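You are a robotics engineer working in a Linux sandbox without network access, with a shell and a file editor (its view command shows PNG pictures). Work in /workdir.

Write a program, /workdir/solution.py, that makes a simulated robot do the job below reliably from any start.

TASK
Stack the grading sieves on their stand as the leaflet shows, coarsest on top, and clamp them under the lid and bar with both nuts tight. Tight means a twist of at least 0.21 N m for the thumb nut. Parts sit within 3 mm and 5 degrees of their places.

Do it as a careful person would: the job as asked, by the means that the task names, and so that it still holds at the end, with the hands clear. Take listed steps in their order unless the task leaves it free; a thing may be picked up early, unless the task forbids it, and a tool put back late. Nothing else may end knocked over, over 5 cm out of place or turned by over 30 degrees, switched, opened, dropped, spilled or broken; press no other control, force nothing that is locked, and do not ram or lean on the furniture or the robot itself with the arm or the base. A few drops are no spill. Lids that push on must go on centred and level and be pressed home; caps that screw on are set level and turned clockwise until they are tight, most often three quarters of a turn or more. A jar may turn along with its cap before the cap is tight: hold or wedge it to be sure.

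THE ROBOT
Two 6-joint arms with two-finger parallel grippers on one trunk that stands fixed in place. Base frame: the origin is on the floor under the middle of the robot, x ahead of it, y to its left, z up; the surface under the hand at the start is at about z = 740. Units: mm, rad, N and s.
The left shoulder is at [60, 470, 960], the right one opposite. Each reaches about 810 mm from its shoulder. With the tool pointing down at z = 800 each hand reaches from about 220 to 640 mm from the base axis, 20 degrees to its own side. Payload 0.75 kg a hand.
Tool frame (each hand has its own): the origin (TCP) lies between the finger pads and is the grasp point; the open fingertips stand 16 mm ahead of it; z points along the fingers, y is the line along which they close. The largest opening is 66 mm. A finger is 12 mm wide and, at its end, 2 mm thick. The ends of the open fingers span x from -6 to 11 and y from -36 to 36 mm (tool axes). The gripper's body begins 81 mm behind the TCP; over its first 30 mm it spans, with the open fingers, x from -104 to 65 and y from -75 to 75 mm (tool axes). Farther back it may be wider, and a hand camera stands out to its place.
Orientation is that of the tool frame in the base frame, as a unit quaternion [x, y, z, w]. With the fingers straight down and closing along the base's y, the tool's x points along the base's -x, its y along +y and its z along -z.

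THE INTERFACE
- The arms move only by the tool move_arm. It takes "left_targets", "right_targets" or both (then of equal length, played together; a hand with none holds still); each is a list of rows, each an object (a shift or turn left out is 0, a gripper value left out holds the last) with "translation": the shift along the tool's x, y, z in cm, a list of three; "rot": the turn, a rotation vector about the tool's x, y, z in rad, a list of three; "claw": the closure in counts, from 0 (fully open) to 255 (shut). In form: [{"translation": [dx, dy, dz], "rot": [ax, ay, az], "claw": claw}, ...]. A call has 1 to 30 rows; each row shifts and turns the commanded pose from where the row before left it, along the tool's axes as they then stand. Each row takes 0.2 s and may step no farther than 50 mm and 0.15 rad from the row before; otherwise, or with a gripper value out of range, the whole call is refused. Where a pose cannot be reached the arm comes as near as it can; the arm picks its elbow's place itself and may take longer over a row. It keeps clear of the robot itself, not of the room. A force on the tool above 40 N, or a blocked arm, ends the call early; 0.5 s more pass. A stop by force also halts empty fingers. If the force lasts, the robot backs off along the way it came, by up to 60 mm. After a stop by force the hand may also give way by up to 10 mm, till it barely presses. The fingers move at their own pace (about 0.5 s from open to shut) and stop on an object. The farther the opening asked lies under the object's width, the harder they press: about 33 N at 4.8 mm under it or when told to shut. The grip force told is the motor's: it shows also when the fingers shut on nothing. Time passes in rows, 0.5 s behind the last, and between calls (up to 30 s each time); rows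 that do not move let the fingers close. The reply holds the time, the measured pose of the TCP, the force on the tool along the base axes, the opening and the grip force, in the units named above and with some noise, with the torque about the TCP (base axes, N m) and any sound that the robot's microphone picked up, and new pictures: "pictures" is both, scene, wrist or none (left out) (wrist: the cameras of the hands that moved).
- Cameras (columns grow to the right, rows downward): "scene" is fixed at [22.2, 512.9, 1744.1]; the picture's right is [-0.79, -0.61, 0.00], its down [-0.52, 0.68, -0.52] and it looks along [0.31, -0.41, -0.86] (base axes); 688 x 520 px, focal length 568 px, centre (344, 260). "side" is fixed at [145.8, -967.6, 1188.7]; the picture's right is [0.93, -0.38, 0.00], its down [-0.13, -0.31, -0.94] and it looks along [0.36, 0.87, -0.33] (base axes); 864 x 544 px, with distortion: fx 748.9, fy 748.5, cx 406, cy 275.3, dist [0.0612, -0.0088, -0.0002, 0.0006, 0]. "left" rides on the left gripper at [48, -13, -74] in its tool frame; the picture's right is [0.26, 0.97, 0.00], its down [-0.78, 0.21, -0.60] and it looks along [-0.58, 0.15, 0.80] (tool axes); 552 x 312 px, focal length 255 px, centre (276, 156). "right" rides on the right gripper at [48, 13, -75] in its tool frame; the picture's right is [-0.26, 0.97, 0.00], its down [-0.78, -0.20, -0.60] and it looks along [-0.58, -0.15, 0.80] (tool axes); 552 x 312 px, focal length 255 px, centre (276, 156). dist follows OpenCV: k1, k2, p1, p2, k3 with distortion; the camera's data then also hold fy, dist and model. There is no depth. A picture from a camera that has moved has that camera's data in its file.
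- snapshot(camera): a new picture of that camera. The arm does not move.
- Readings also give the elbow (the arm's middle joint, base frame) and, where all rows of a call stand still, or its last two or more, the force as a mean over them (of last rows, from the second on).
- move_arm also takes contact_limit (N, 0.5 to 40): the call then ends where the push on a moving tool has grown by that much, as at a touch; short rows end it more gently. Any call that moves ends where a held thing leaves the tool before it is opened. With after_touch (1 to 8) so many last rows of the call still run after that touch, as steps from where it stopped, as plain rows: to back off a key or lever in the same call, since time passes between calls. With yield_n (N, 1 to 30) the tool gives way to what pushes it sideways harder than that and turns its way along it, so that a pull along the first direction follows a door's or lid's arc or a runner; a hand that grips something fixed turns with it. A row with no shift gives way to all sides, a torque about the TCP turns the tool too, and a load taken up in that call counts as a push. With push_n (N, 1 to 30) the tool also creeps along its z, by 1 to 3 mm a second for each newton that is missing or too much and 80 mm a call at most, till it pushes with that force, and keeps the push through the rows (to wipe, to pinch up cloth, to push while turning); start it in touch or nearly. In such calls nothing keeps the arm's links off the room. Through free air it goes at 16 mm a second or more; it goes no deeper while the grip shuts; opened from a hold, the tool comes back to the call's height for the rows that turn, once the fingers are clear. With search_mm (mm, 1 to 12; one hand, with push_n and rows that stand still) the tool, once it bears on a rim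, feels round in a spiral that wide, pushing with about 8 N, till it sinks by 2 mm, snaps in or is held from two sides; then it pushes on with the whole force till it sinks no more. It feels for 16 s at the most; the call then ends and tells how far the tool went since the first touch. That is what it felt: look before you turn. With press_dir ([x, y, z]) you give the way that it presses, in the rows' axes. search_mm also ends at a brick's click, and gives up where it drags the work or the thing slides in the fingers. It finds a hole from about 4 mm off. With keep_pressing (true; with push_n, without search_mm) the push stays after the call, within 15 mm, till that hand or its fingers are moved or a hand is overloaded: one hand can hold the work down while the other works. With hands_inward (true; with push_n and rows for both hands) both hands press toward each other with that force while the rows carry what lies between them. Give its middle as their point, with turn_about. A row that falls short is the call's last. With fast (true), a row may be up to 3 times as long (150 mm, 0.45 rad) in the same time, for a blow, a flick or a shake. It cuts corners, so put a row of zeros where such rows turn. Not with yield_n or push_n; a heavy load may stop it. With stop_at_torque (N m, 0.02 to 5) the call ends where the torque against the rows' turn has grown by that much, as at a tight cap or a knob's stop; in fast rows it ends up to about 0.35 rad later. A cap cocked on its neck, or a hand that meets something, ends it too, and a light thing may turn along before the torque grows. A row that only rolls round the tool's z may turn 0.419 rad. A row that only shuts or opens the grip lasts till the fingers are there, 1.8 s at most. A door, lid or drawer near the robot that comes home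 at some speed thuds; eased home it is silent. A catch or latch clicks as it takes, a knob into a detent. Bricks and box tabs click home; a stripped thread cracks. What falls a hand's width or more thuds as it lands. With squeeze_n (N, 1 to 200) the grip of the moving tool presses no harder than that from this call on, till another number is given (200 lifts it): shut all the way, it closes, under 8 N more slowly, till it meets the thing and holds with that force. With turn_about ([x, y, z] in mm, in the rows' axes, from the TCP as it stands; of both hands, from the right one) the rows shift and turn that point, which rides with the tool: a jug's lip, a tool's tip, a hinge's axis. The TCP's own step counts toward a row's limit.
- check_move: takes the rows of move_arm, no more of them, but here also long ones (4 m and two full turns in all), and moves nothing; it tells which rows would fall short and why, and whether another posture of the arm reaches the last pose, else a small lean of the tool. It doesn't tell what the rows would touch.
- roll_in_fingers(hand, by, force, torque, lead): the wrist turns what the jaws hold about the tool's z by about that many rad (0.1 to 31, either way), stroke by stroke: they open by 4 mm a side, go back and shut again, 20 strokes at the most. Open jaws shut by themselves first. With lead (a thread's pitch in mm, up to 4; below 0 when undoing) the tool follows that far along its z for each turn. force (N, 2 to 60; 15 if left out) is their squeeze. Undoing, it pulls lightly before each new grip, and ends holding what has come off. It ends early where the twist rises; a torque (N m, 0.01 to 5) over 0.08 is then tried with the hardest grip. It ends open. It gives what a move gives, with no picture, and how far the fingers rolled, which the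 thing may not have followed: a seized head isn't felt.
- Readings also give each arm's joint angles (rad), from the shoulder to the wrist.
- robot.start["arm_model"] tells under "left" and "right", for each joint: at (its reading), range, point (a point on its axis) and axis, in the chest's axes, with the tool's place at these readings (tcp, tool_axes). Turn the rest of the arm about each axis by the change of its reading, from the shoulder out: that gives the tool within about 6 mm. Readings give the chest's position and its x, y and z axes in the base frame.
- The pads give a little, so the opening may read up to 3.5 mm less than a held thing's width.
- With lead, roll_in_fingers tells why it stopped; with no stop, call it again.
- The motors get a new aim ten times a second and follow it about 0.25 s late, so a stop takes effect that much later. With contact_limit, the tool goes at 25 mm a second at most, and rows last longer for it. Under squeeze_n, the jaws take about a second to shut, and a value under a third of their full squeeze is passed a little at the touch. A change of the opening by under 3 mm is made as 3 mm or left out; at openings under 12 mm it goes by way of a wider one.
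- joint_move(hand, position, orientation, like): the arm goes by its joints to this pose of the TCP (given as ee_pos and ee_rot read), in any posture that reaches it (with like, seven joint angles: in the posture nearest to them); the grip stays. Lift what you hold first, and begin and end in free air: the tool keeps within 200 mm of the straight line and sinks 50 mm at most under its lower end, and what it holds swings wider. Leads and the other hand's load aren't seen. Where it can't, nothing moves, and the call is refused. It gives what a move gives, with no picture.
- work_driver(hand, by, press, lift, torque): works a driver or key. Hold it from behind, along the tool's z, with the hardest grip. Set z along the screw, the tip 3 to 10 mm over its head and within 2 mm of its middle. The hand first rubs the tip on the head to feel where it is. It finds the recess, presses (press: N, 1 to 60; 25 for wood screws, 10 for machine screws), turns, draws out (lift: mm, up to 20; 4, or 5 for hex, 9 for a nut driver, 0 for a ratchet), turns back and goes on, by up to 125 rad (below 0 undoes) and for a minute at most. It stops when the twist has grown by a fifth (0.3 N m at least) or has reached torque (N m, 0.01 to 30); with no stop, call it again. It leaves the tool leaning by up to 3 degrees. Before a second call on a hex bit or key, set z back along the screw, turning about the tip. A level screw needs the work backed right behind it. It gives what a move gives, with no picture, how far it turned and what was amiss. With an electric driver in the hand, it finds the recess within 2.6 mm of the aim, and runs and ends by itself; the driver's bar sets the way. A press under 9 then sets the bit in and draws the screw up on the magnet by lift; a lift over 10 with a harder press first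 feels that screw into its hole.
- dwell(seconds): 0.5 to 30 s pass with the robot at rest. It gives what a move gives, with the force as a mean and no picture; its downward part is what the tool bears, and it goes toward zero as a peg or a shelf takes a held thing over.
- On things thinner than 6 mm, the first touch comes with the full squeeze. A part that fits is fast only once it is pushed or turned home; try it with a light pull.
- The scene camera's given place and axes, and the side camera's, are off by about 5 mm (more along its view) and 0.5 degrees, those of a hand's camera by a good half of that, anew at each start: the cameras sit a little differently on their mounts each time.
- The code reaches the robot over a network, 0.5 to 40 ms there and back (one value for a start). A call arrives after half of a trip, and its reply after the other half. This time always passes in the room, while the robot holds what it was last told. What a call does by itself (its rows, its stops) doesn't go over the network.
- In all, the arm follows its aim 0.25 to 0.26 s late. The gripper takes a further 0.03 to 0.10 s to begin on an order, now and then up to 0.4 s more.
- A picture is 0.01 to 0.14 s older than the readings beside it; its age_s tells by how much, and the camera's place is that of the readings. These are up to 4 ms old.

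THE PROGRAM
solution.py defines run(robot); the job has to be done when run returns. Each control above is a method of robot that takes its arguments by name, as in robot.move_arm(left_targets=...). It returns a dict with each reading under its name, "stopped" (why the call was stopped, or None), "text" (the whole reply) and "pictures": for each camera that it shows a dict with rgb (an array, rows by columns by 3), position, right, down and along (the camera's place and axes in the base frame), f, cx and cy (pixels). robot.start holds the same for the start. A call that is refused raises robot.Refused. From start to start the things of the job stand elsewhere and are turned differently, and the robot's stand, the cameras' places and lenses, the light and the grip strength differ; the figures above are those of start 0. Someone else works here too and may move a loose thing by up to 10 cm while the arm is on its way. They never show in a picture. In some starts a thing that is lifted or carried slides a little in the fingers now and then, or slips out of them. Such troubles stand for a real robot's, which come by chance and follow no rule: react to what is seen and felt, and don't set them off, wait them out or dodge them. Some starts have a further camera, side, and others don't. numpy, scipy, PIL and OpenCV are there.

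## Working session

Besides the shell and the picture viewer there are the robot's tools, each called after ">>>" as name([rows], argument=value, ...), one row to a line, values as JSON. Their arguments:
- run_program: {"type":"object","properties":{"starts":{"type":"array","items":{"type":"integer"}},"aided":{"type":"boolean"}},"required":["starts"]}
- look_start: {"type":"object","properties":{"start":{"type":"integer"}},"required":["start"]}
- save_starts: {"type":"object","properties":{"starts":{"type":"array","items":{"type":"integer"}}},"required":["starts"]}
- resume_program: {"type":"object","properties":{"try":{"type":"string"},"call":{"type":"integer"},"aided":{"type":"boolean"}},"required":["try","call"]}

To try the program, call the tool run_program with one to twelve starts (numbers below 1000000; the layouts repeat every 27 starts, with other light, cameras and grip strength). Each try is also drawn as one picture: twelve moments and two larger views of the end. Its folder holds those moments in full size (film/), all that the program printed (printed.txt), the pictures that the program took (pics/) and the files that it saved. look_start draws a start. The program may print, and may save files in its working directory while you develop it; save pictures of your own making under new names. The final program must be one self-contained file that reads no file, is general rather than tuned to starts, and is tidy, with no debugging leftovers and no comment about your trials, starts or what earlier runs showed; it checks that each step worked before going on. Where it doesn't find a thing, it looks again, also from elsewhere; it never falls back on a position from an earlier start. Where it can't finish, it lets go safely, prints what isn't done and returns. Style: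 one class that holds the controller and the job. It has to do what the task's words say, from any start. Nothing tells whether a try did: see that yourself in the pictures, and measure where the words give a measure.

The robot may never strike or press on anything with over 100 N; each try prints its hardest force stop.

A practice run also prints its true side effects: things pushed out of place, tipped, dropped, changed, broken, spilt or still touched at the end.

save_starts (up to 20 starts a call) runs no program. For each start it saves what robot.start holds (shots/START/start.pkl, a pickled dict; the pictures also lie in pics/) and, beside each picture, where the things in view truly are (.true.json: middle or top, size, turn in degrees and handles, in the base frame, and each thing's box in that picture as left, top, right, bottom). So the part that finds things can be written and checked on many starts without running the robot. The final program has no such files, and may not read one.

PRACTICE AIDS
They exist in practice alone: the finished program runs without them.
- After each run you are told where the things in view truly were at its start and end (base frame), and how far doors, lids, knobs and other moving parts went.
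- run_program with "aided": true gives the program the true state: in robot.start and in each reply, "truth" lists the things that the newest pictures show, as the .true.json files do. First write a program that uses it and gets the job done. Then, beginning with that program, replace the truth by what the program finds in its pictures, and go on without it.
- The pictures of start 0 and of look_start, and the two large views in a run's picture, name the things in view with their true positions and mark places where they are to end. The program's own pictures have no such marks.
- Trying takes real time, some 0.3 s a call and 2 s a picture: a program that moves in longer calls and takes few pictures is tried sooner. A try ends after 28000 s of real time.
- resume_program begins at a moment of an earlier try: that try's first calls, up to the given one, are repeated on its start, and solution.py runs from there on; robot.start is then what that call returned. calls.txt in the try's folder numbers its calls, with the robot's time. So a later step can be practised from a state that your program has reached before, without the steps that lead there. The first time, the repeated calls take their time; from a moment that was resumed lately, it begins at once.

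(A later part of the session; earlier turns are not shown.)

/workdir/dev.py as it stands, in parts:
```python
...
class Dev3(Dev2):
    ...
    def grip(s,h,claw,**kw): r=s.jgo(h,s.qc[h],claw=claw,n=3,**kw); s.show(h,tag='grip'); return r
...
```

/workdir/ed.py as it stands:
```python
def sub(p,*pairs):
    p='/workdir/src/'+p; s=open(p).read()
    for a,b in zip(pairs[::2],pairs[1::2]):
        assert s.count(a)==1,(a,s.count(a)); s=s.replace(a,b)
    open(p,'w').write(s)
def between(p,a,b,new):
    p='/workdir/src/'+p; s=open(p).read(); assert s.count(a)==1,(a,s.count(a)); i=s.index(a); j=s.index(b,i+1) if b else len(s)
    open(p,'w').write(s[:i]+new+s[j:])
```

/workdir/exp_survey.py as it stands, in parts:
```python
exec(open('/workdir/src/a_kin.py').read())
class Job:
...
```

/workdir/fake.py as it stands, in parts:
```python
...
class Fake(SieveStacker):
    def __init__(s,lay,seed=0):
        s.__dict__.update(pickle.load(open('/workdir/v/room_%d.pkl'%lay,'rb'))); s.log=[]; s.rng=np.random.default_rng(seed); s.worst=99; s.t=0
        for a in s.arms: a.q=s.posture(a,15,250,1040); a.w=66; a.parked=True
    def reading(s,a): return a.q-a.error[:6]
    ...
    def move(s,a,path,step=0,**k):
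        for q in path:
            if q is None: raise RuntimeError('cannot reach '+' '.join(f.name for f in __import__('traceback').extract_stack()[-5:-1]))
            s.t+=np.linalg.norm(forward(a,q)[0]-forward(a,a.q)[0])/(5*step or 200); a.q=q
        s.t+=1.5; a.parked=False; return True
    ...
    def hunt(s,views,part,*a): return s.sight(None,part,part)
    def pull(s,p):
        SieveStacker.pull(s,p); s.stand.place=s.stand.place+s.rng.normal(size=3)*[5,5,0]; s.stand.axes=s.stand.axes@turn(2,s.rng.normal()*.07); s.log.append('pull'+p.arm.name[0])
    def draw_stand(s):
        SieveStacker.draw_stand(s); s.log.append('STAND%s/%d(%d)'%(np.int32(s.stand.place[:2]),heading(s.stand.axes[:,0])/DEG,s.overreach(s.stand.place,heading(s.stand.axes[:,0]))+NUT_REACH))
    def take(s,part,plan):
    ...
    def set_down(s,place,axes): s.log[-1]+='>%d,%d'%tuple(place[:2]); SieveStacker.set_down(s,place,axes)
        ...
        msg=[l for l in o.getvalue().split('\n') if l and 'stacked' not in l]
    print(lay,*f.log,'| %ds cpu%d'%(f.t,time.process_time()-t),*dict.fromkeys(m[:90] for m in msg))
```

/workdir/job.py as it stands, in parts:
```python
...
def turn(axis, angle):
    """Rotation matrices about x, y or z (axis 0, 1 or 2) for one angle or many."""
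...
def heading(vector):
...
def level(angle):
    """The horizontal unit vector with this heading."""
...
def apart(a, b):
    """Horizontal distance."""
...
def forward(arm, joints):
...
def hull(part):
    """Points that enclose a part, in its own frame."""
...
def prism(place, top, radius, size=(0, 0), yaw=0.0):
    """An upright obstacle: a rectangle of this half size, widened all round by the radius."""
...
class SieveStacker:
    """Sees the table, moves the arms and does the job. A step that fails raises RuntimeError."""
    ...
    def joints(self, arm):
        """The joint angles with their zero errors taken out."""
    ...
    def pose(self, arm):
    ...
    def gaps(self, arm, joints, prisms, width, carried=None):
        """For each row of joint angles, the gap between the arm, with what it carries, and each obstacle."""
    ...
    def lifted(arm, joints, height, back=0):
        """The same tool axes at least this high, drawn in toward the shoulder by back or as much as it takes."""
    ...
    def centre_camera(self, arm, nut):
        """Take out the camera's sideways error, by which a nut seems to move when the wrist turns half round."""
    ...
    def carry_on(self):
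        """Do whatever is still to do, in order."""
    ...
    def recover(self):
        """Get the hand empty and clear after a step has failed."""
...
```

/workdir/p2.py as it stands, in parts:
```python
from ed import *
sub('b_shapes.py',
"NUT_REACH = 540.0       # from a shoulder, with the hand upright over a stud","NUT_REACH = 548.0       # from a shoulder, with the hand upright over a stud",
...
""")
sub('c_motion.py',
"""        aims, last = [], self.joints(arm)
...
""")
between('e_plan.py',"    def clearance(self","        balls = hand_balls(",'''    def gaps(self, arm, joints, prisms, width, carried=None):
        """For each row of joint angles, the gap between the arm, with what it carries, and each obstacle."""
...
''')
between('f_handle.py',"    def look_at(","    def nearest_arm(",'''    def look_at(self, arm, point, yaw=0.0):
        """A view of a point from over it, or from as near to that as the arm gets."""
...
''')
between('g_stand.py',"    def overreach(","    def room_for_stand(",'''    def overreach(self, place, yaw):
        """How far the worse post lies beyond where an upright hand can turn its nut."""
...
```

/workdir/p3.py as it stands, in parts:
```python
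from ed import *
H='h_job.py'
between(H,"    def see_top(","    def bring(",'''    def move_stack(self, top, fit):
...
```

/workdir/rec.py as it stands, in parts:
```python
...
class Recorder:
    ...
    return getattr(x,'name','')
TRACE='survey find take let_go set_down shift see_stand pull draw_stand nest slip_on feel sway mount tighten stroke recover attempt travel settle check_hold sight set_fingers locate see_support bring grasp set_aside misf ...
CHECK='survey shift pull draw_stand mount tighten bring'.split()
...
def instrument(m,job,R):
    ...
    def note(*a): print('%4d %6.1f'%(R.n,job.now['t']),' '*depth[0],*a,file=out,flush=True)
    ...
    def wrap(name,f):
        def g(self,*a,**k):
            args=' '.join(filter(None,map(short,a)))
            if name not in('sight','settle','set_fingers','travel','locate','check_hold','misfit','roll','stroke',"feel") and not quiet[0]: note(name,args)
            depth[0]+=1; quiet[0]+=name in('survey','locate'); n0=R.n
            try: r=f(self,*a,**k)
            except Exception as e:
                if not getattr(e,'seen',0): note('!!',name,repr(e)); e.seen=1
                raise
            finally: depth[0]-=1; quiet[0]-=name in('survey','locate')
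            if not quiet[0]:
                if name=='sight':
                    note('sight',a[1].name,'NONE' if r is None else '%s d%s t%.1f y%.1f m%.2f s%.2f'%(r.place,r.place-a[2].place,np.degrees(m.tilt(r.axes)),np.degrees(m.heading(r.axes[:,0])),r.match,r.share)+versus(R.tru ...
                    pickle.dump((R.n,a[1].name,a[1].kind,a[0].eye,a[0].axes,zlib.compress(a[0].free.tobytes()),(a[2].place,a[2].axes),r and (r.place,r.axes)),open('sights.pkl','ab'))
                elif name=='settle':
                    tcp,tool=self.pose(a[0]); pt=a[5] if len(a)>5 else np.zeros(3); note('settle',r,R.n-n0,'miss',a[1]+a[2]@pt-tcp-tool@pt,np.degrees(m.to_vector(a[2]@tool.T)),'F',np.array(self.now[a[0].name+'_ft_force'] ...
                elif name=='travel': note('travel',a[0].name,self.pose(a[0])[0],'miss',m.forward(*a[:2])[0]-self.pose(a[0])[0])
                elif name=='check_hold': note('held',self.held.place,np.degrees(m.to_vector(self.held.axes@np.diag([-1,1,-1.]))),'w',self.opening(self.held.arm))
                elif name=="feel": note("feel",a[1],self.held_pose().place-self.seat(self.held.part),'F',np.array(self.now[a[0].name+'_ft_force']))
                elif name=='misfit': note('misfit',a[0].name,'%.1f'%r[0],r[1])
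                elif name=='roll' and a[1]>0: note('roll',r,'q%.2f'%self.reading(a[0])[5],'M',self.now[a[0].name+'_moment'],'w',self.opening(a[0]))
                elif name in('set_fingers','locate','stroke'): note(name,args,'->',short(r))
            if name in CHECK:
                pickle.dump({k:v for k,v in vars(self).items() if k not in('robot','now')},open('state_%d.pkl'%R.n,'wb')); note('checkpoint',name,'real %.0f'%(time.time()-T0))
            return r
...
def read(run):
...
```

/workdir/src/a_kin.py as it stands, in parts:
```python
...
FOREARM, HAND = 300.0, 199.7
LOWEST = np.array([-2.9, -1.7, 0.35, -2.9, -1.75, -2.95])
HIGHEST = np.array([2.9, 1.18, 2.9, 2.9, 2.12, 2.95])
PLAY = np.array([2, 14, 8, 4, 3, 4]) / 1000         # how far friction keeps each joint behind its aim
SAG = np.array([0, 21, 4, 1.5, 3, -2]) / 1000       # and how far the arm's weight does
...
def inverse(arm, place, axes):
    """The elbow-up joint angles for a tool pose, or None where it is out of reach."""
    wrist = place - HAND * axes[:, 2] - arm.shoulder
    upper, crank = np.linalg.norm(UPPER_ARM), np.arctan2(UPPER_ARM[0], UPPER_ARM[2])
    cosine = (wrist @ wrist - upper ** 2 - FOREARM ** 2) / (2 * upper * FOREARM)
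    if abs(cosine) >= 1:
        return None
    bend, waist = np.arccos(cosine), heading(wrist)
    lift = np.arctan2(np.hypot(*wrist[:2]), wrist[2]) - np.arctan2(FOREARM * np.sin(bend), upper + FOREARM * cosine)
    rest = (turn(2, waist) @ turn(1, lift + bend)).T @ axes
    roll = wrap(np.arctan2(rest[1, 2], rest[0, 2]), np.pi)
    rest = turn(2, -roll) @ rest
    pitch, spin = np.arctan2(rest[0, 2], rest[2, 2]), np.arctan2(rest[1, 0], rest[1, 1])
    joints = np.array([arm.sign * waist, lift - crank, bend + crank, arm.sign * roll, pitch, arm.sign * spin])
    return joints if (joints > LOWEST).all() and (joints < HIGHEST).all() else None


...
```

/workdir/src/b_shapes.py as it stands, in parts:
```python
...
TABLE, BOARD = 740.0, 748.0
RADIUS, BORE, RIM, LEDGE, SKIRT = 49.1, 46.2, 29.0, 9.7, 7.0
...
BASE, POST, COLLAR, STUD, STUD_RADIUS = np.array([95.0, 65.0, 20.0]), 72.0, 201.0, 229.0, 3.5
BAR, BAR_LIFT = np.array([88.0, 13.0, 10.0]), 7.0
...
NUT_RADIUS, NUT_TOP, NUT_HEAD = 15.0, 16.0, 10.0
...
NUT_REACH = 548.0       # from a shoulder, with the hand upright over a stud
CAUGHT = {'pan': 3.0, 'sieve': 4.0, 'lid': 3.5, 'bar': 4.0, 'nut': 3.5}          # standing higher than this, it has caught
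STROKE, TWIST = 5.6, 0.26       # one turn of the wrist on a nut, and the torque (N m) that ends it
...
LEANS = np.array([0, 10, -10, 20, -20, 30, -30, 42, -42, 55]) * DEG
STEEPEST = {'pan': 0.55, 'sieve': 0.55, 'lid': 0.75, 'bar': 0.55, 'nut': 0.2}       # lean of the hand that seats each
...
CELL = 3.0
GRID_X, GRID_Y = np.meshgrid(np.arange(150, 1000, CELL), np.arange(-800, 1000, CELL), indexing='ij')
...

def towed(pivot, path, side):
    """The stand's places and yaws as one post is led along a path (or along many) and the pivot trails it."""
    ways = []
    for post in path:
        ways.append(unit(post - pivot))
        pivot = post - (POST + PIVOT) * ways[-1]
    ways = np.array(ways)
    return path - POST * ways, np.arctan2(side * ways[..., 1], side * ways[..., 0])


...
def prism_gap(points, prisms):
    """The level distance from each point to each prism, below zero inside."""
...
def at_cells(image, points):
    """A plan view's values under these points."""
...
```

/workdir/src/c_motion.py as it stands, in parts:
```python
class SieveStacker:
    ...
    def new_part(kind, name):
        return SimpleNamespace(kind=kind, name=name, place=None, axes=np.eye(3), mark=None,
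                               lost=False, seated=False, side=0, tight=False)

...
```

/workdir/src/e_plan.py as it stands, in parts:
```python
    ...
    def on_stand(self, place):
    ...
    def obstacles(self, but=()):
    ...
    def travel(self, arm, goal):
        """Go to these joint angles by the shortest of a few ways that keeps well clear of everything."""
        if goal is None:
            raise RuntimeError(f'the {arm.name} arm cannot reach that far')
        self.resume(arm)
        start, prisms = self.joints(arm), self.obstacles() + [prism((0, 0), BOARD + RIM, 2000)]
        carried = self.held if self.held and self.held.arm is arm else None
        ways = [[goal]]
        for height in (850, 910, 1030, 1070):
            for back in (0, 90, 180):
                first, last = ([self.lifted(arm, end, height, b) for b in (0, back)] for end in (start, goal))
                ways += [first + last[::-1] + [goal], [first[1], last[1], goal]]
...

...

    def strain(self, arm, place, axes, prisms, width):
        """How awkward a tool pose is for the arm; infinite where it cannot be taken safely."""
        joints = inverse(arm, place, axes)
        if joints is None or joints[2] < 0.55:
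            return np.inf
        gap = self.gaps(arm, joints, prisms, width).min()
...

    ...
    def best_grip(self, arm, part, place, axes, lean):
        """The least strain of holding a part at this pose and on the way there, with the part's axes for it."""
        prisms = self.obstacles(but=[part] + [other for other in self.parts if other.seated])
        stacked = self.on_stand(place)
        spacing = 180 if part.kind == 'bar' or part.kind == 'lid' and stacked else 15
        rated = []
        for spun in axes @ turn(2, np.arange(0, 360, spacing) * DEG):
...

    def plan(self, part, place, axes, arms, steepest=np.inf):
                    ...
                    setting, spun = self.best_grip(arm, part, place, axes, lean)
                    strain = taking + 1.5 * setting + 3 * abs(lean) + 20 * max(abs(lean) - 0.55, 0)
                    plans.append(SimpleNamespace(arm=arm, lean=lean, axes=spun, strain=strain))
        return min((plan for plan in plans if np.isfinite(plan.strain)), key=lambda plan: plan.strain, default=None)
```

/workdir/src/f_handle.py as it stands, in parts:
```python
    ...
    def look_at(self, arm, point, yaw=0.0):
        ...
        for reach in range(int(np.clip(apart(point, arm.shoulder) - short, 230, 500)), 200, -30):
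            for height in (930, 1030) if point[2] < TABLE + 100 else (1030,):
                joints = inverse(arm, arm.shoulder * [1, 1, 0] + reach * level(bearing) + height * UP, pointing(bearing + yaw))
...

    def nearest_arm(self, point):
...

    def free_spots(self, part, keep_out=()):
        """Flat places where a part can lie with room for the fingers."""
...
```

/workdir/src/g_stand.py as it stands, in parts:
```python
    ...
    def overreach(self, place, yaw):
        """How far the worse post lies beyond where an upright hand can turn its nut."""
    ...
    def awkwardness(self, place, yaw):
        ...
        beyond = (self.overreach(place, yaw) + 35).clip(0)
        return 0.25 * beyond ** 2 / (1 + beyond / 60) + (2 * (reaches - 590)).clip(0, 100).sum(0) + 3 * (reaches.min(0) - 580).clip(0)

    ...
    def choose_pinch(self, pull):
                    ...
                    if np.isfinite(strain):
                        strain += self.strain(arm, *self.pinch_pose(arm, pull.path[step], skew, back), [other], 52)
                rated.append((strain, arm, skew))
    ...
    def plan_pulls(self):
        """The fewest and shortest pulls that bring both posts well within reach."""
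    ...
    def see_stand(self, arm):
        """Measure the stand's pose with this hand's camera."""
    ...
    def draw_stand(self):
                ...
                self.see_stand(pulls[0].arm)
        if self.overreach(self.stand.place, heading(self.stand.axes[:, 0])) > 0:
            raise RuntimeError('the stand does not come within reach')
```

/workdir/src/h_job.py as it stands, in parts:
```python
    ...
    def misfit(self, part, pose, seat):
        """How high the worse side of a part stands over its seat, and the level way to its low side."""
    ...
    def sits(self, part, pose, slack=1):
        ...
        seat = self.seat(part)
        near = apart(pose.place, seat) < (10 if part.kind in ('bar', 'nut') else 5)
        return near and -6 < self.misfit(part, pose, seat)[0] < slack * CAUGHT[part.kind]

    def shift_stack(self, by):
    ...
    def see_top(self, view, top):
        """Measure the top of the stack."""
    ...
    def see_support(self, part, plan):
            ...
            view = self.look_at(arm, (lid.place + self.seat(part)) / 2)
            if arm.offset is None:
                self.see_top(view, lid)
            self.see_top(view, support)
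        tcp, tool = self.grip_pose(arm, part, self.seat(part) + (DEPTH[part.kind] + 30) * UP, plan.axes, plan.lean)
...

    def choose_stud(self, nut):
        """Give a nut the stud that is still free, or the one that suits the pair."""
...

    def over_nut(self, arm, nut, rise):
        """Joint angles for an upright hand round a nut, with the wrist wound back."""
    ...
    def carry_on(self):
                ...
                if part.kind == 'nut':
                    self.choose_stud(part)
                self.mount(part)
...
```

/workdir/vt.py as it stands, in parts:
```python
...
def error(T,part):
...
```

```bash
cd /workdir && cat > p4.py <<'E'
from ed import *
between('f_handle.py',"    def free_spots(","",'''    def free_spots(self, part, yaw, arms, keep_out=(), count=8):
        """A few places, well apart and handy for these arms, where a part can lie flat with room for the fingers."""
        room = self.room
        radius, length = {'nut': (NUT_RADIUS + 8, 0), 'bar': (BAR[1], BAR[0] - BAR[1])}.get(part.kind, (RADIUS, 0))
        spots = np.dstack([GRID_X, GRID_Y, np.where(room.on_board > 0, BOARD, TABLE)])[::4, ::4].reshape(-1, 3)
        spine = spots[:, None] + np.outer(np.linspace(-length, length, 7), level(yaw))
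        fits = (at_cells(room.on_board, spots) > 28) | (at_cells(room.on_board, spine).max(1) < -radius - 8)
        fits &= at_cells(np.minimum(room.inside, ndimage.distance_transform_edt(~room.taken) * CELL), spine).min(1) > radius + 12
        fits[fits] = prism_gap(spine[fits], self.obstacles(but=[part]) + list(keep_out)).min((1, 2)) > radius + 18
        spots = spots[fits]
        cost = sum((abs(apart(spots.T, arm.shoulder) - 420) - 60).clip(0) ** 2 for arm in arms) + 10 * apart(spots.T, part.place)
        chosen = []
        while len(chosen) < count and np.isfinite(cost).any():
            chosen.append(spots[cost.argmin()])
            cost[apart(spots.T, chosen[-1]) < 35] = np.inf
        return chosen

    def onward(self, arm, part, place, axes):
        """The strain for this arm of taking a part from here, more so if it could not seat it with that grip."""
        return min(self.best_grip(arm, part, place, axes, lean)[0] + lean_cost(lean) + 6 * (abs(lean) > STEEPEST[part.kind])
                   for lean in LEANS)

    def shift(self, part, toward, keep_out=()):
        """Move a part to a free spot that is handy for this arm."""
        options = []
        for arm in self.arms:
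            yaws = np.arange(0, 180, 30) * DEG if part.kind == 'bar' else [0.0]
            for yaw in yaws if np.isfinite(self.onward(arm, part, part.place, part.axes)) else ():
                for spot in self.free_spots(part, yaw, [arm, toward], keep_out):
                    plan = apart(spot, part.place) > 20 and self.plan(part, spot, turn(2, yaw), [arm])
                    if plan:
                        options.append((plan.strain + min(self.onward(toward, part, spot, plan.axes), 50), spot, plan))
        if not options:
            raise RuntimeError(f'there is no way to move the {part.name}')
        _, spot, plan = min(options, key=lambda option: option[0] + apart(option[1], part.place) / 400)
        self.take(part, plan)
        self.set_down(spot, plan.axes)

    def set_aside(self):
        """Lay the held part on a free spot that its present grip allows."""
        arm, part = self.held.arm, self.held.part
        options = [(*self.best_grip(arm, part, spot, turn(2, yaw), self.held.lean), spot)
                   for yaw in np.arange(0, 180, 45 if part.kind == 'bar' else 180) * DEG
                   for spot in self.free_spots(part, yaw, [arm], count=16)]
        strain, axes, spot = min(options, key=lambda option: option[0], default=(np.inf, None, None))
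        if not np.isfinite(strain):
            raise RuntimeError(f'there is no room to lay the {part.name} down')
        self.set_down(spot, axes)
''')
sub('e_plan.py',"strain = taking + 1.5 * setting + 3 * abs(lean) + 20 * max(abs(lean) - 0.55, 0)\n                    plans.append(SimpleNamespace(arm=arm, lean=lean, axes=spun, strain=strain))",
"plans.append(SimpleNamespace(arm=arm, lean=lean, axes=spun, strain=taking + 1.5 * setting + lean_cost(lean)))")
sub('b_shapes.py',"def towed(",'''def lean_cost(lean):
    return 3 * abs(lean) + 20 * max(abs(lean) - 0.55, 0)


def towed(''')
sub('g_stand.py',"(2 * (reaches - 590)).clip(0, 100).sum(0)","(3 * (reaches - 590)).clip(0, 250).sum(0)")
E
python p4.py; python - <<'E'
s=open('/workdir/fake.py').read()
s=s.replace("    def pull(s,p):","    def centre_camera(s,a,nut): nut.place=nut.place-6*UP\n    def pull(s,p):")
s=s.replace("print(lay,*f.log,","print(lay,*[l for l in dict.fromkeys(f.log) if not __import__('re').match(r'...:.[012]*/[012]$',l)],")
open('/workdir/fake.py','w').write(s)
E
python fake.py 0 1 2 3 4 5 6 & python fake.py 7 8 9 10 11 12 > v/f2.txt; wait; cat v/f2.txt
```

```text
0 yel:r0/0>426,-512 sec:l10/1>378,208 fir:l0/0>366,268 pullr pulll STAND[389   4]/87(518) sec:l20/5>498,4 sec:r20/3>438,-176 | 1406s cpu21
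1 sec:l0/1>330,208 pur:l0/0>330,292 yel:l0/0>414,556 pullr pulll STAND[379  35]/48(529) pan:r-30/4 blu:r10/3 sec:l0/1>294,100 sec:r10/3 | 1292s cpu22
2 pan:r0/0>522,-296 sec:l0/0>426,184 fir:l0/0>474,220 pullr pulll STAND[366  17]/70(507) sec:l0/1>282,100 sec:r10/3 | 1324s cpu21
3 fir:l0/0>270,208 pulll STAND[352  36]/61(513) fir:l0/1>234,52 | 1221s cpu14
4 fir:l0/1>486,376 pulll pullr STAND[349  23]/94(514) sec:l-30/4>474,-32 | 1234s cpu10
5 red:l0/0>414,196 pan:r0/0>462,-200 pulll STAND[412  17]/74(534) gre:l-30/2 sec:l30/9>522,4>426,208>426,208>426,208>426,208 sec:l30/8>522,4>426,208 | 1152s cpu21 Setback: cannot reach shift set_down set_down slide Setback: the left arm has no clear way Not done: the second nut is not in place; the second nut is not tight
6 pan:l0/0>402,220 fir:l20/2>438,340 pullr pulll STAND[389  30]/59(527) sec:l0/1>294,88 | 1258s cpu18
7 sec:l0/0>498,304 ora:l0/0>414,304 pan:l0/0>498,388 fir:l0/1>414,436 pulll STAND[468 126]/52(542) blu:r0/0>510,-68 blu:l42/8>426,640>426,640>426,640>426,640>426,640>426,640 | 457s cpu26 Setback: the left arm has no clear way Not done: the blue is not in place; the green is not in place; the yellow is not in place;
8 pan:r0/0>426,-200 fir:l0/0>354,196 pulll pullr STAND[393  -8]/105(527) gre:l-30/2 fir:l0/1>294,-56 | 1272s cpu16
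9 STAND[517 237]/66(522) blu:r0/0>414,-8 yel:l30/2 lid:r30/2>414,28 | 1096s cpu9
10 fir:l0/1>330,208 pullr pulll STAND[373  36]/66(524) fir:l20/3>294,-80 | 1236s cpu13
11 yel:l0/0>390,652 pulll STAND[409 112]/44(505) pan:r0/0>474,-68 pan:l-30/8 blu:r0/0>474,-68 blu:l-30/7 lid:r10/1>438,-68 lid:l-30/3 bar:r0/0>402,-80 | 1325s cpu19
12 pan:l0/0>486,400 fir:l0/1>330,244 pulll STAND[363  89]/-177(531) pur:l-10/2 blu:r-10/3 yel:r30/2 lid:r20/1>402,-104 lid:l-30/5 bar:r0/0>354,-104 sec:l-10/1 | 1252s cpu17
```

```bash
cd /workdir && cat > t32.py <<'E'
from fake import *
import traceback
class F(Fake):
    def travel(s,a,goal):
        try: SieveStacker.travel(s,a,goal)
        except RuntimeError as e:
            np.set_printoptions(precision=2); P=s.obstacles()+[prism((0, 0), BOARD + RIM, 2000)]
            print(e,s.log[-1],'from',s.joints(a),s.pose(a)[0].round(),'to',goal,forward(a,goal)[0].round())
            for q in (s.joints(a),goal,s.lifted(a,s.joints(a),1030),s.lifted(a,goal,1030)): print('   ',q,forward(a,q)[0].round(),s.gaps(a,q,P,a.w,s.held).round().clip(-99,99).astype(int)[0])
            raise
for lay in sys.argv[1:]:
    f=F(int(lay))
    try: f.carry_on()
    except RuntimeError as e:
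        print(lay,e,f.log[-2:],f.held and (f.held.place,f.pose(f.held.arm)[0],f.joints(f.held.arm)))
        try: f.recover()
        except RuntimeError as e: print(e)
E
python t32.py 5 7
```

```text
5 cannot reach shift set_down set_down slide ['fir:l10/1', 'sec:l30/9>522,4'] (array([ 5.9, -0.3, 17.8]), array([522.3,   7.8, 763.4]), array([ 0.7,  1.2,  0.7,  0.5,  1. , -1.1]))
the left arm has no clear way sec:l30/9>522,4>426,208 from [ 0.66  1.13  0.69  0.48  1.03 -1.09] [522.   8. 788.] to [ 0.85  0.51  1.81 -0.71  0.85  1.86] [423. 206. 816.]
    [ 0.66  1.13  0.69  0.48  1.03 -1.09] [522.   8. 788.] [ 32  30  25  18   4  -9  -9  -9  -9   4   3  12  15  93  96 -10  19  99  99]
    [ 0.85  0.51  1.81 -0.71  0.85  1.86] [423. 206. 816.] [86 99 81 64 51 43 41 41 41 10 13 22 25 99 99 18 47 99 99]
    [ 0.65  0.66  0.77  0.42  1.39 -0.93] [ 480.   50. 1030.] [99 99 99 99 99 99 99 91 70 70 58 85 65 99 99 99 99 99 99]
    [ 0.85  0.21  1.49 -0.52  1.36  1.46] [ 423.  206. 1030.] [99 99 99 99 99 99 99 99 99 99 99 99 99 99 99 99 99 99 99]
the left arm has no clear way
the left arm has no clear way blu:l42/8>426,640 from [ 0.98  1.02  0.88 -0.26  0.53  0.37] [473. -98. 821.] to [-0.49  0.24  2.46 -0.98 -0.39  0.56] [421. 592. 818.]
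    [ 0.98  1.02  0.88 -0.26  0.53  0.37] [473. -98. 821.] [60 99 87 99 62 99 99 99 48 99 99 99 99 49 46 16 45 99 99]
    [-0.49  0.24  2.46 -0.98 -0.39  0.56] [421. 592. 818.] [99 99 99 99 99 99 99 99 99 99 99 99 99 99 99 13 42 99 38]
    [ 0.98  0.79  0.62 -0.15  1.02  0.23] [ 461.  -82. 1030.] [99 99 99 99 99 99 99 99 99 99 99 99 99 99 98 99 99 99 99]
    [-0.49 -0.29  2.16  0.53  0.68 -0.81] [ 421.  592. 1030.] [99 99 99 99 99 99 99 99 99 99 99 99 99 99 99 99 99 99 38]
7 the left arm has no clear way ['blu:r0/0>510,-68', 'blu:l42/8>426,640'] (array([14.95, 47.89, 24.14]), array([472.82, -98.01, 820.95]), array([ 0.98,  1.02,  0.88, -0.26,  0.53,  0.37]))
the left arm has no clear way blu:l42/8>426,640>426,640 from [ 0.98  1.02  0.88 -0.26  0.53  0.37] [473. -98. 821.] to [-0.49  0.24  2.46 -0.98 -0.39  0.56] [421. 592. 818.]
    [ 0.98  1.02  0.88 -0.26  0.53  0.37] [473. -98. 821.] [60 99 87 99 62 99 99 99 48 99 99 99 99 49 46 16 45 99 99]
    [-0.49  0.24  2.46 -0.98 -0.39  0.56] [421. 592. 818.] [99 99 99 99 99 99 99 99 99 99 99 99 99 99 99 13 42 99 38]
    [ 0.98  0.79  0.62 -0.15  1.02  0.23] [ 461.  -82. 1030.] [99 99 99 99 99 99 99 99 99 99 99 99 99 99 98 99 99 99 99]
    [-0.49 -0.29  2.16  0.53  0.68 -0.81] [ 421.  592. 1030.] [99 99 99 99 99 99 99 99 99 99 99 99 99 99 99 99 99 99 38]
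the left arm has no clear way
```

```bash
cd /workdir && cat > p5.py <<'E'
from ed import *
sub('e_plan.py',
'''    def strain(self, arm, place, axes, prisms, width):''','''    def strain(self, arm, place, axes, prisms, width, least_pitch=0.2):''',
"        if joints is None or joints[2] < 0.55:\n","        if joints is None or joints[2] < 0.55 or joints[4] < least_pitch or (abs(joints - MIDWAY) > SWING - 0.07).any():\n",
'''        prisms = self.obstacles(but=[part] + [other for other in self.parts if other.seated])
        stacked = self.on_stand(place)
''','''        stacked = self.on_stand(place)
        prisms = self.obstacles(but=[part] + [other for other in self.parts if other.seated and stacked])
''')
sub('a_kin.py',"""LOWEST = np.array([-2.9, -1.7, 0.35, -2.9, -1.75, -2.95])
HIGHEST = np.array([2.9, 1.18, 2.9, 2.9, 2.12, 2.95])
""","""MIDWAY = np.array([0, -0.26, 1.625, 0, 0.185, 0])     # the middle of each joint's range
SWING = np.array([2.9, 1.44, 1.275, 2.9, 1.935, 2.95])  # and how far it turns to either side
""","(joints > LOWEST).all() and (joints < HIGHEST).all()","(abs(joints - MIDWAY) < SWING).all()")
sub('g_stand.py',"skew, back), [other], 52)","skew, back), [other], 52, -1.5)")
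sub('f_handle.py',
"def free_spots(self, part, yaw, arms, keep_out=(), count=8):","def free_spots(self, part, yaw, reaches, keep_out=(), count=8):",
"well apart and handy for these arms, where","well apart and near these (arm, reach) pairs, where",
"        cost = sum((abs(apart(spots.T, arm.shoulder) - 420) - 60).clip(0) ** 2 for arm in arms) + 10 * apart(spots.T, part.place)\n",
"        cost = sum((abs(apart(spots.T, arm.shoulder) - reach) - 50).clip(0) ** 2 for arm, reach in reaches)\n        cost += 10 * apart(spots.T, part.place)\n",
"""            for yaw in yaws if""","""            reaches = [(arm, np.clip(apart(part.place, arm.shoulder) - 90, 430, 620)), (toward, 430)]
            for yaw in yaws if""",
"self.free_spots(part, yaw, [arm, toward], keep_out)","self.free_spots(part, yaw, reaches, keep_out)",
"self.free_spots(part, yaw, [arm], count=16)","self.free_spots(part, yaw, [(arm, 430 + 200 * abs(self.held.lean))], count=16)")
E
python p5.py; python - <<'E'
s=open('/workdir/fake.py').read()
s=s.replace("            s.t+=np.linalg.norm(f","            if step<=20 and abs(q-a.q).max()>.5: s.log.append('JUMP%.1f:%s'%(abs(q-a.q).max(),'/'.join(f.name for f in __import__('traceback').extract_stack()[-4:-1])))\n            s.t+=np.linalg.norm(f")
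open('/workdir/fake.py','w').write(s)
E
python fake.py 0 1 2 3 4 5 6 & python fake.py 7 8 9 10 11 12 > v/f2.txt; wait; cat v/f2.txt
```

```text
0 yel:r0/0>450,-512 sec:l10/1>378,208 fir:l0/0>378,280 pullr pulll STAND[389   4]/87(518) sec:l0/1>450,136 sec:l-20/3>510,76 | 1184s cpu21 Setback: there is no way to move the second nut Not done: the second nut is not in place; the second nut is not tight
1 sec:l0/1>342,208 pur:l0/0>330,292 yel:l0/0>522,568 pullr pulll STAND[379  35]/48(529) pan:r-30/4 blu:r10/3 sec:l-20/2>294,-80 sec:r-10/2 | 1297s cpu20
2 pan:r0/0>522,-296 sec:l0/0>426,184 fir:l0/0>474,220 pullr pulll STAND[366  17]/70(507) sec:l-20/3>282,-104 | 1327s cpu19
3 fir:l0/0>426,352 pulll STAND[352  36]/61(513) sec:l10/2>234,-92 | 1224s cpu11
4 fir:l0/1>486,376 pulll pullr STAND[349  23]/94(514) sec:l42/12>462,4 sec:r-30/3>438,-128 | 1276s cpu12
5 red:l0/0>414,196 pan:r0/0>462,-200 pulll STAND[412  17]/74(534) gre:l-30/2 sec:l0/1>390,196 sec:l0/1>498,136 | 1095s cpu20 Setback: there is no way to move the second nut Not done: the second nut is not in place; the second nut is not tight
6 pan:l0/0>402,220 fir:l20/2>498,364 pullr pulll STAND[389  30]/59(527) sec:l-20/3>294,-80 sec:r-10/1 | 1262s cpu16
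7 sec:l0/0>498,304 ora:l0/0>414,304 pan:l0/0>486,400 fir:l0/1>450,484 pulll STAND[468 126]/52(542) blu:r0/0>510,-68 blu:l42/9>522,400 yel:r30/2>510,-68 yel:l42/7>570,544 lid:r42/6>510,-68 lid:r10/1>510,-104 lid:r10/1>510,-140 | 1711s cpu52 Setback: no arm can bring the lid to its place Not done: the lid is not in place; the bar is not in place; the first nut is not in place;
8 pan:r0/0>426,-200 fir:l0/0>354,196 pulll pullr STAND[393  -8]/105(527) gre:l-30/2 fir:l-20/2>294,-56 fir:r-10/1 | 1272s cpu14
9 STAND[517 237]/66(522) blu:r0/0>414,-8 yel:l30/2 lid:r30/2>450,64 | 1097s cpu7
10 fir:l0/1>342,208 pullr pulll STAND[373  36]/66(524) fir:l-20/3>294,-80 fir:r-10/2 | 1235s cpu10
11 yel:l0/0>402,652 pulll STAND[409 112]/44(505) pan:r0/0>474,-68 pan:r30/2>522,28 pan:l10/3 blu:r0/0>474,-68 blu:l30/2>570,196 lid:r10/1>438,-68 lid:l30/5 bar:r0/0>402,-80 | 1412s cpu21
12 pan:l0/0>486,400 fir:l0/1>330,244 pulll STAND[363  89]/-177(531) pur:l-10/2 blu:r-10/3 yel:r30/2 lid:r20/1>402,-104 lid:l-30/5 bar:r0/0>354,-104 sec:l-10/1 | 1252s cpu16
```

```bash
cd /workdir && cat > p6.py <<'E'
from ed import *
between('f_handle.py',"    def shift(self","    def set_aside(",'''    def shift(self, part, toward, keep_out=()):
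        """Move a part to a free spot that is handy for this arm; the other arm may hand it on inside keep_out."""
        options = []
        for arm in self.arms:
            yaws = np.arange(0, 180, 30) * DEG if part.kind == 'bar' else [0.0]
            reaches = [(arm, np.clip(apart(part.place, arm.shoulder) - 90, 430, 620)), (toward, 430)]
            for yaw in yaws if np.isfinite(self.onward(arm, part, part.place, part.axes)) else ():
                spots = [(spot, 0) for spot in self.free_spots(part, yaw, reaches, keep_out)]
                if keep_out and arm is not toward:
                    spots += [(spot, 5) for spot in self.free_spots(part, yaw, reaches, count=4)]
                for spot, detour in spots:
                    plan = apart(spot, part.place) > 20 and self.plan(part, spot, turn(2, yaw), [arm])
                    if plan:
                        options.append((plan.strain + detour + min(self.onward(toward, part, spot, plan.axes), 50), spot, plan))
        if not options:
            raise RuntimeError(f'there is no way to move the {part.name}')
        _, spot, plan = min(options, key=lambda option: option[0] + apart(option[1], part.place) / 400)
        self.take(part, plan)
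        self.set_down(spot, plan.axes)

''')
between('g_stand.py',"    def draw_stand(","        if self.overreach(self.stand.place, heading(self.stand.axes[:, 0])) > 0",'''    def stud_for(self, nut, place, yaw):
        """The side of the stud that a nut goes on, with the stand at this pose."""
        other = self.nuts[nut is self.nuts[0]]
        if other.seated:
            return -other.side
        pairs = [(part, k) for part, k in ((nut, 1), (other, -1)) if part.place is not None]
        return min((1, -1), key=lambda side: sum(
            apart(part.place, self.nearest_arm(place + k * side * POST * level(yaw)).shoulder) ** 2 for part, k in pairs))

    def seating_arm(self, part, place, yaw):
        """The arm that will most likely seat a part, with the stand at this pose."""
        if part.kind == 'nut':
            return self.nearest_arm(place + self.stud_for(part, place, yaw) * POST * level(yaw))
        arm = self.nearest_arm(part.place)
        return arm if apart(place, arm.shoulder) < 635 else self.nearest_arm(place)

    def make_way(self, pulls):
        """Move one part out of the stand's way, or hand one across that the stand would cut off; False if there is none."""
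        swept = [prism(place, 0, 14, BASE, yaw) for pull in pulls for place, yaw in zip(pull.places, pull.yaws)]
        loose = sorted((part for part in self.parts if part.place is not None), key=lambda part: part.place[0])
        arms = [self.seating_arm(part, pulls[-1].places[-1], pulls[-1].yaws[-1]) for part in loose]
        for part, arm in zip(loose, arms):
            if prism_gap(part.place + hull(part) @ part.axes.T, swept).min() < 0:
                self.shift(part, arm, swept)
                return True
        for part, arm in zip(loose, arms):
            across = arm is not self.nearest_arm(part.place) and apart(part.place, arm.shoulder) > 580
            if across and part.kind in ('lid', 'bar', 'nut') and part.relays < 2:
                part.relays += 1
                self.shift(part, arm, swept)
                return True
        return False

    def draw_stand(self):
        """Clear the way, and draw the stand to where both nuts can be turned."""
        for _ in range(8):
            pulls = self.plan_pulls()
            if not pulls:
                return
            for _ in range(14):
                if not self.make_way(pulls):
                    break
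            else:
                raise RuntimeError('the way for the stand does not come clear')
            before = self.stand.place
            self.see_stand(pulls[0].arm)
            if apart(before, self.stand.place) < 10:
                self.pull(pulls[0])
                self.see_stand(pulls[0].arm)
''')
between('h_job.py',"    def choose_stud(","    def over_nut(","")
sub('h_job.py',"self.choose_stud(part)","part.side = self.stud_for(part, self.stand.place, heading(self.layers[-1].axes[:, 0]))")
sub('c_motion.py',"lost=False, seated=False, side=0, tight=False)","lost=False, relays=0, seated=False, side=0, tight=False)")
E
python p6.py; sed -i 's/        for a in s.arms: a.q=/        for p in s.parts: p.relays=0\n&/' fake.py
python fake.py 0 1 2 3 4 5 6 & python fake.py 7 8 9 10 11 12 > v/f2.txt; wait; cat v/f2.txt
```

```text
0 yel:r0/0>450,-512 sec:r20/2>546,-260 fir:l0/0>378,208 pullr pulll STAND[389   4]/87(518) | 1318s cpu15
1 sec:r0/1>390,-164 pur:l0/0>330,220 yel:r0/0>438,-488 pullr pulll STAND[379  35]/48(529) pan:r-30/4 blu:r10/3 yel:r10/3 | 1259s cpu18
2 pan:r0/0>522,-296 sec:r0/0>390,-176 fir:l0/0>426,184 pullr pulll STAND[366  17]/70(507) | 1279s cpu18
3 fir:l0/0>426,352 sec:l10/2>234,64 pulll STAND[378  29]/54(524) | 1215s cpu12
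4 fir:r20/2>522,-356 pulll pullr STAND[349  23]/94(514) | 1185s cpu9
5 red:l0/0>414,196 pan:r0/0>462,-200 sec:l0/1>342,4 sec:r0/1>474,-476 pulll STAND[403  16]/78(530) gre:l-30/2 | 1326s cpu19
6 pan:l0/0>402,220 fir:r10/1>414,-152 pullr pulll STAND[389  30]/59(527) | 1208s cpu12
7 sec:l0/0>498,304 ora:l0/0>414,304 pan:l0/0>486,400 fir:l0/1>450,484 bar:r0/0>438,-56 bar:l20/2>642,652 lid:r42/6>450,100 lid:l-20/1>510,676 pulll STAND[464 154]/55(522) blu:r0/0>510,-68 blu:l42/8>522,400 yel:r30/2>510,-68 yel:l42/6>546,532 lid:l-20/1 sec:l-10/1 | 1682s cpu32
8 pan:r0/0>426,-200 fir:r20/3>510,-476 pulll pullr STAND[393  -8]/105(527) gre:l-30/2 | 1223s cpu14
9 STAND[517 237]/66(522) blu:r0/0>414,-8 yel:l30/2 lid:r30/2>450,64 | 1097s cpu7
10 fir:r0/1>426,-308 pullr pulll STAND[373  36]/66(524) | 1181s cpu10
11 yel:l0/0>402,652 bar:r0/1>318,52 bar:l0/0>366,364 lid:r10/1>354,16 lid:l-10/1>522,664 pulll STAND[413 102]/31(530) pan:r0/0>438,-68 pan:l-30/10 blu:r0/0>438,-68 blu:l30/2>534,220 lid:l-10/1 | 1429s cpu26
12 pan:l0/0>486,400 fir:l0/1>330,244 bar:r0/0>366,-104 bar:r0/0>390,-140 lid:r20/1>354,28 lid:l0/0>498,592 pulll STAND[360  95]/-169(517) pan:l-10/2 blu:r-10/4 yel:r30/2 bar:r0/0>354,-104 sec:l-10/1 | 1370s cpu25
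```

```bash
cd /workdir && cat > p7.py <<'E'
from ed import *
sub('e_plan.py',"        start, prisms = self.joints(arm), self.obstacles() + [prism((0, 0), BOARD + RIM, 2000)]\n",
"        unseen = prism((0, 0), TABLE + STUD if self.stand.place is None else BOARD + RIM, 2000)\n        start, prisms = self.joints(arm), self.obstacles() + [unseen]\n")
sub('f_handle.py',"if point[2] < TABLE + 100 else (1030,)","if point[2] < TABLE + 100 and self.stand.place is not None else (1030,)")
sub('h_job.py','''        near = apart(pose.place, seat) < (10 if part.kind in ('bar', 'nut') else 5)
        return near and -6 < self.misfit(part, pose, seat)[0] < slack * CAUGHT[part.kind]
''','''        near, over = apart(pose.place, seat) < (10 if part.kind in ('bar', 'nut') else 5), self.misfit(part, pose, seat)[0]
        return near and over < slack * CAUGHT[part.kind] and (part.kind != 'nut' or over > -5)
''','''            if arm.offset is None:
                self.see_top(view, lid)
''','''            self.see_top(view, lid)
''')
sub('b_shapes.py',"'bar': 4.0, 'nut': 3.5}","'bar': 4.0, 'nut': 4.2}")
s=open('/workdir/rec.py').read()
s=s.replace("TRACE='survey find ","TRACE='hunt find_stack centre_camera survey find ").replace(" attempt travel"," travel")
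s=s.replace("name in('survey','locate')","name in('survey','locate','hunt')").replace("""'stroke',"feel") and""","""'stroke',"feel",'hunt') and""")
s=s.replace("""                if name=='sight':
                    note('sight',""","""                if name in('sight','hunt'):
                    if name=='hunt': a=(r.view if r else a[0][0],a[1],a[1])
                    note(name,""")
s=s.replace("elif name=='misfit':","elif name=='centre_camera': note('camera',a[0].error[6:9])\n                elif name=='misfit':")
open('/workdir/rec.py','w').write(s)
E
python p7.py && python build.py && python fake.py 9
```

```text
9 STAND[517 237]/66(522) blu:r0/0>414,-8 yel:l30/2 lid:r30/2>450,64 | 1097s cpu7
```

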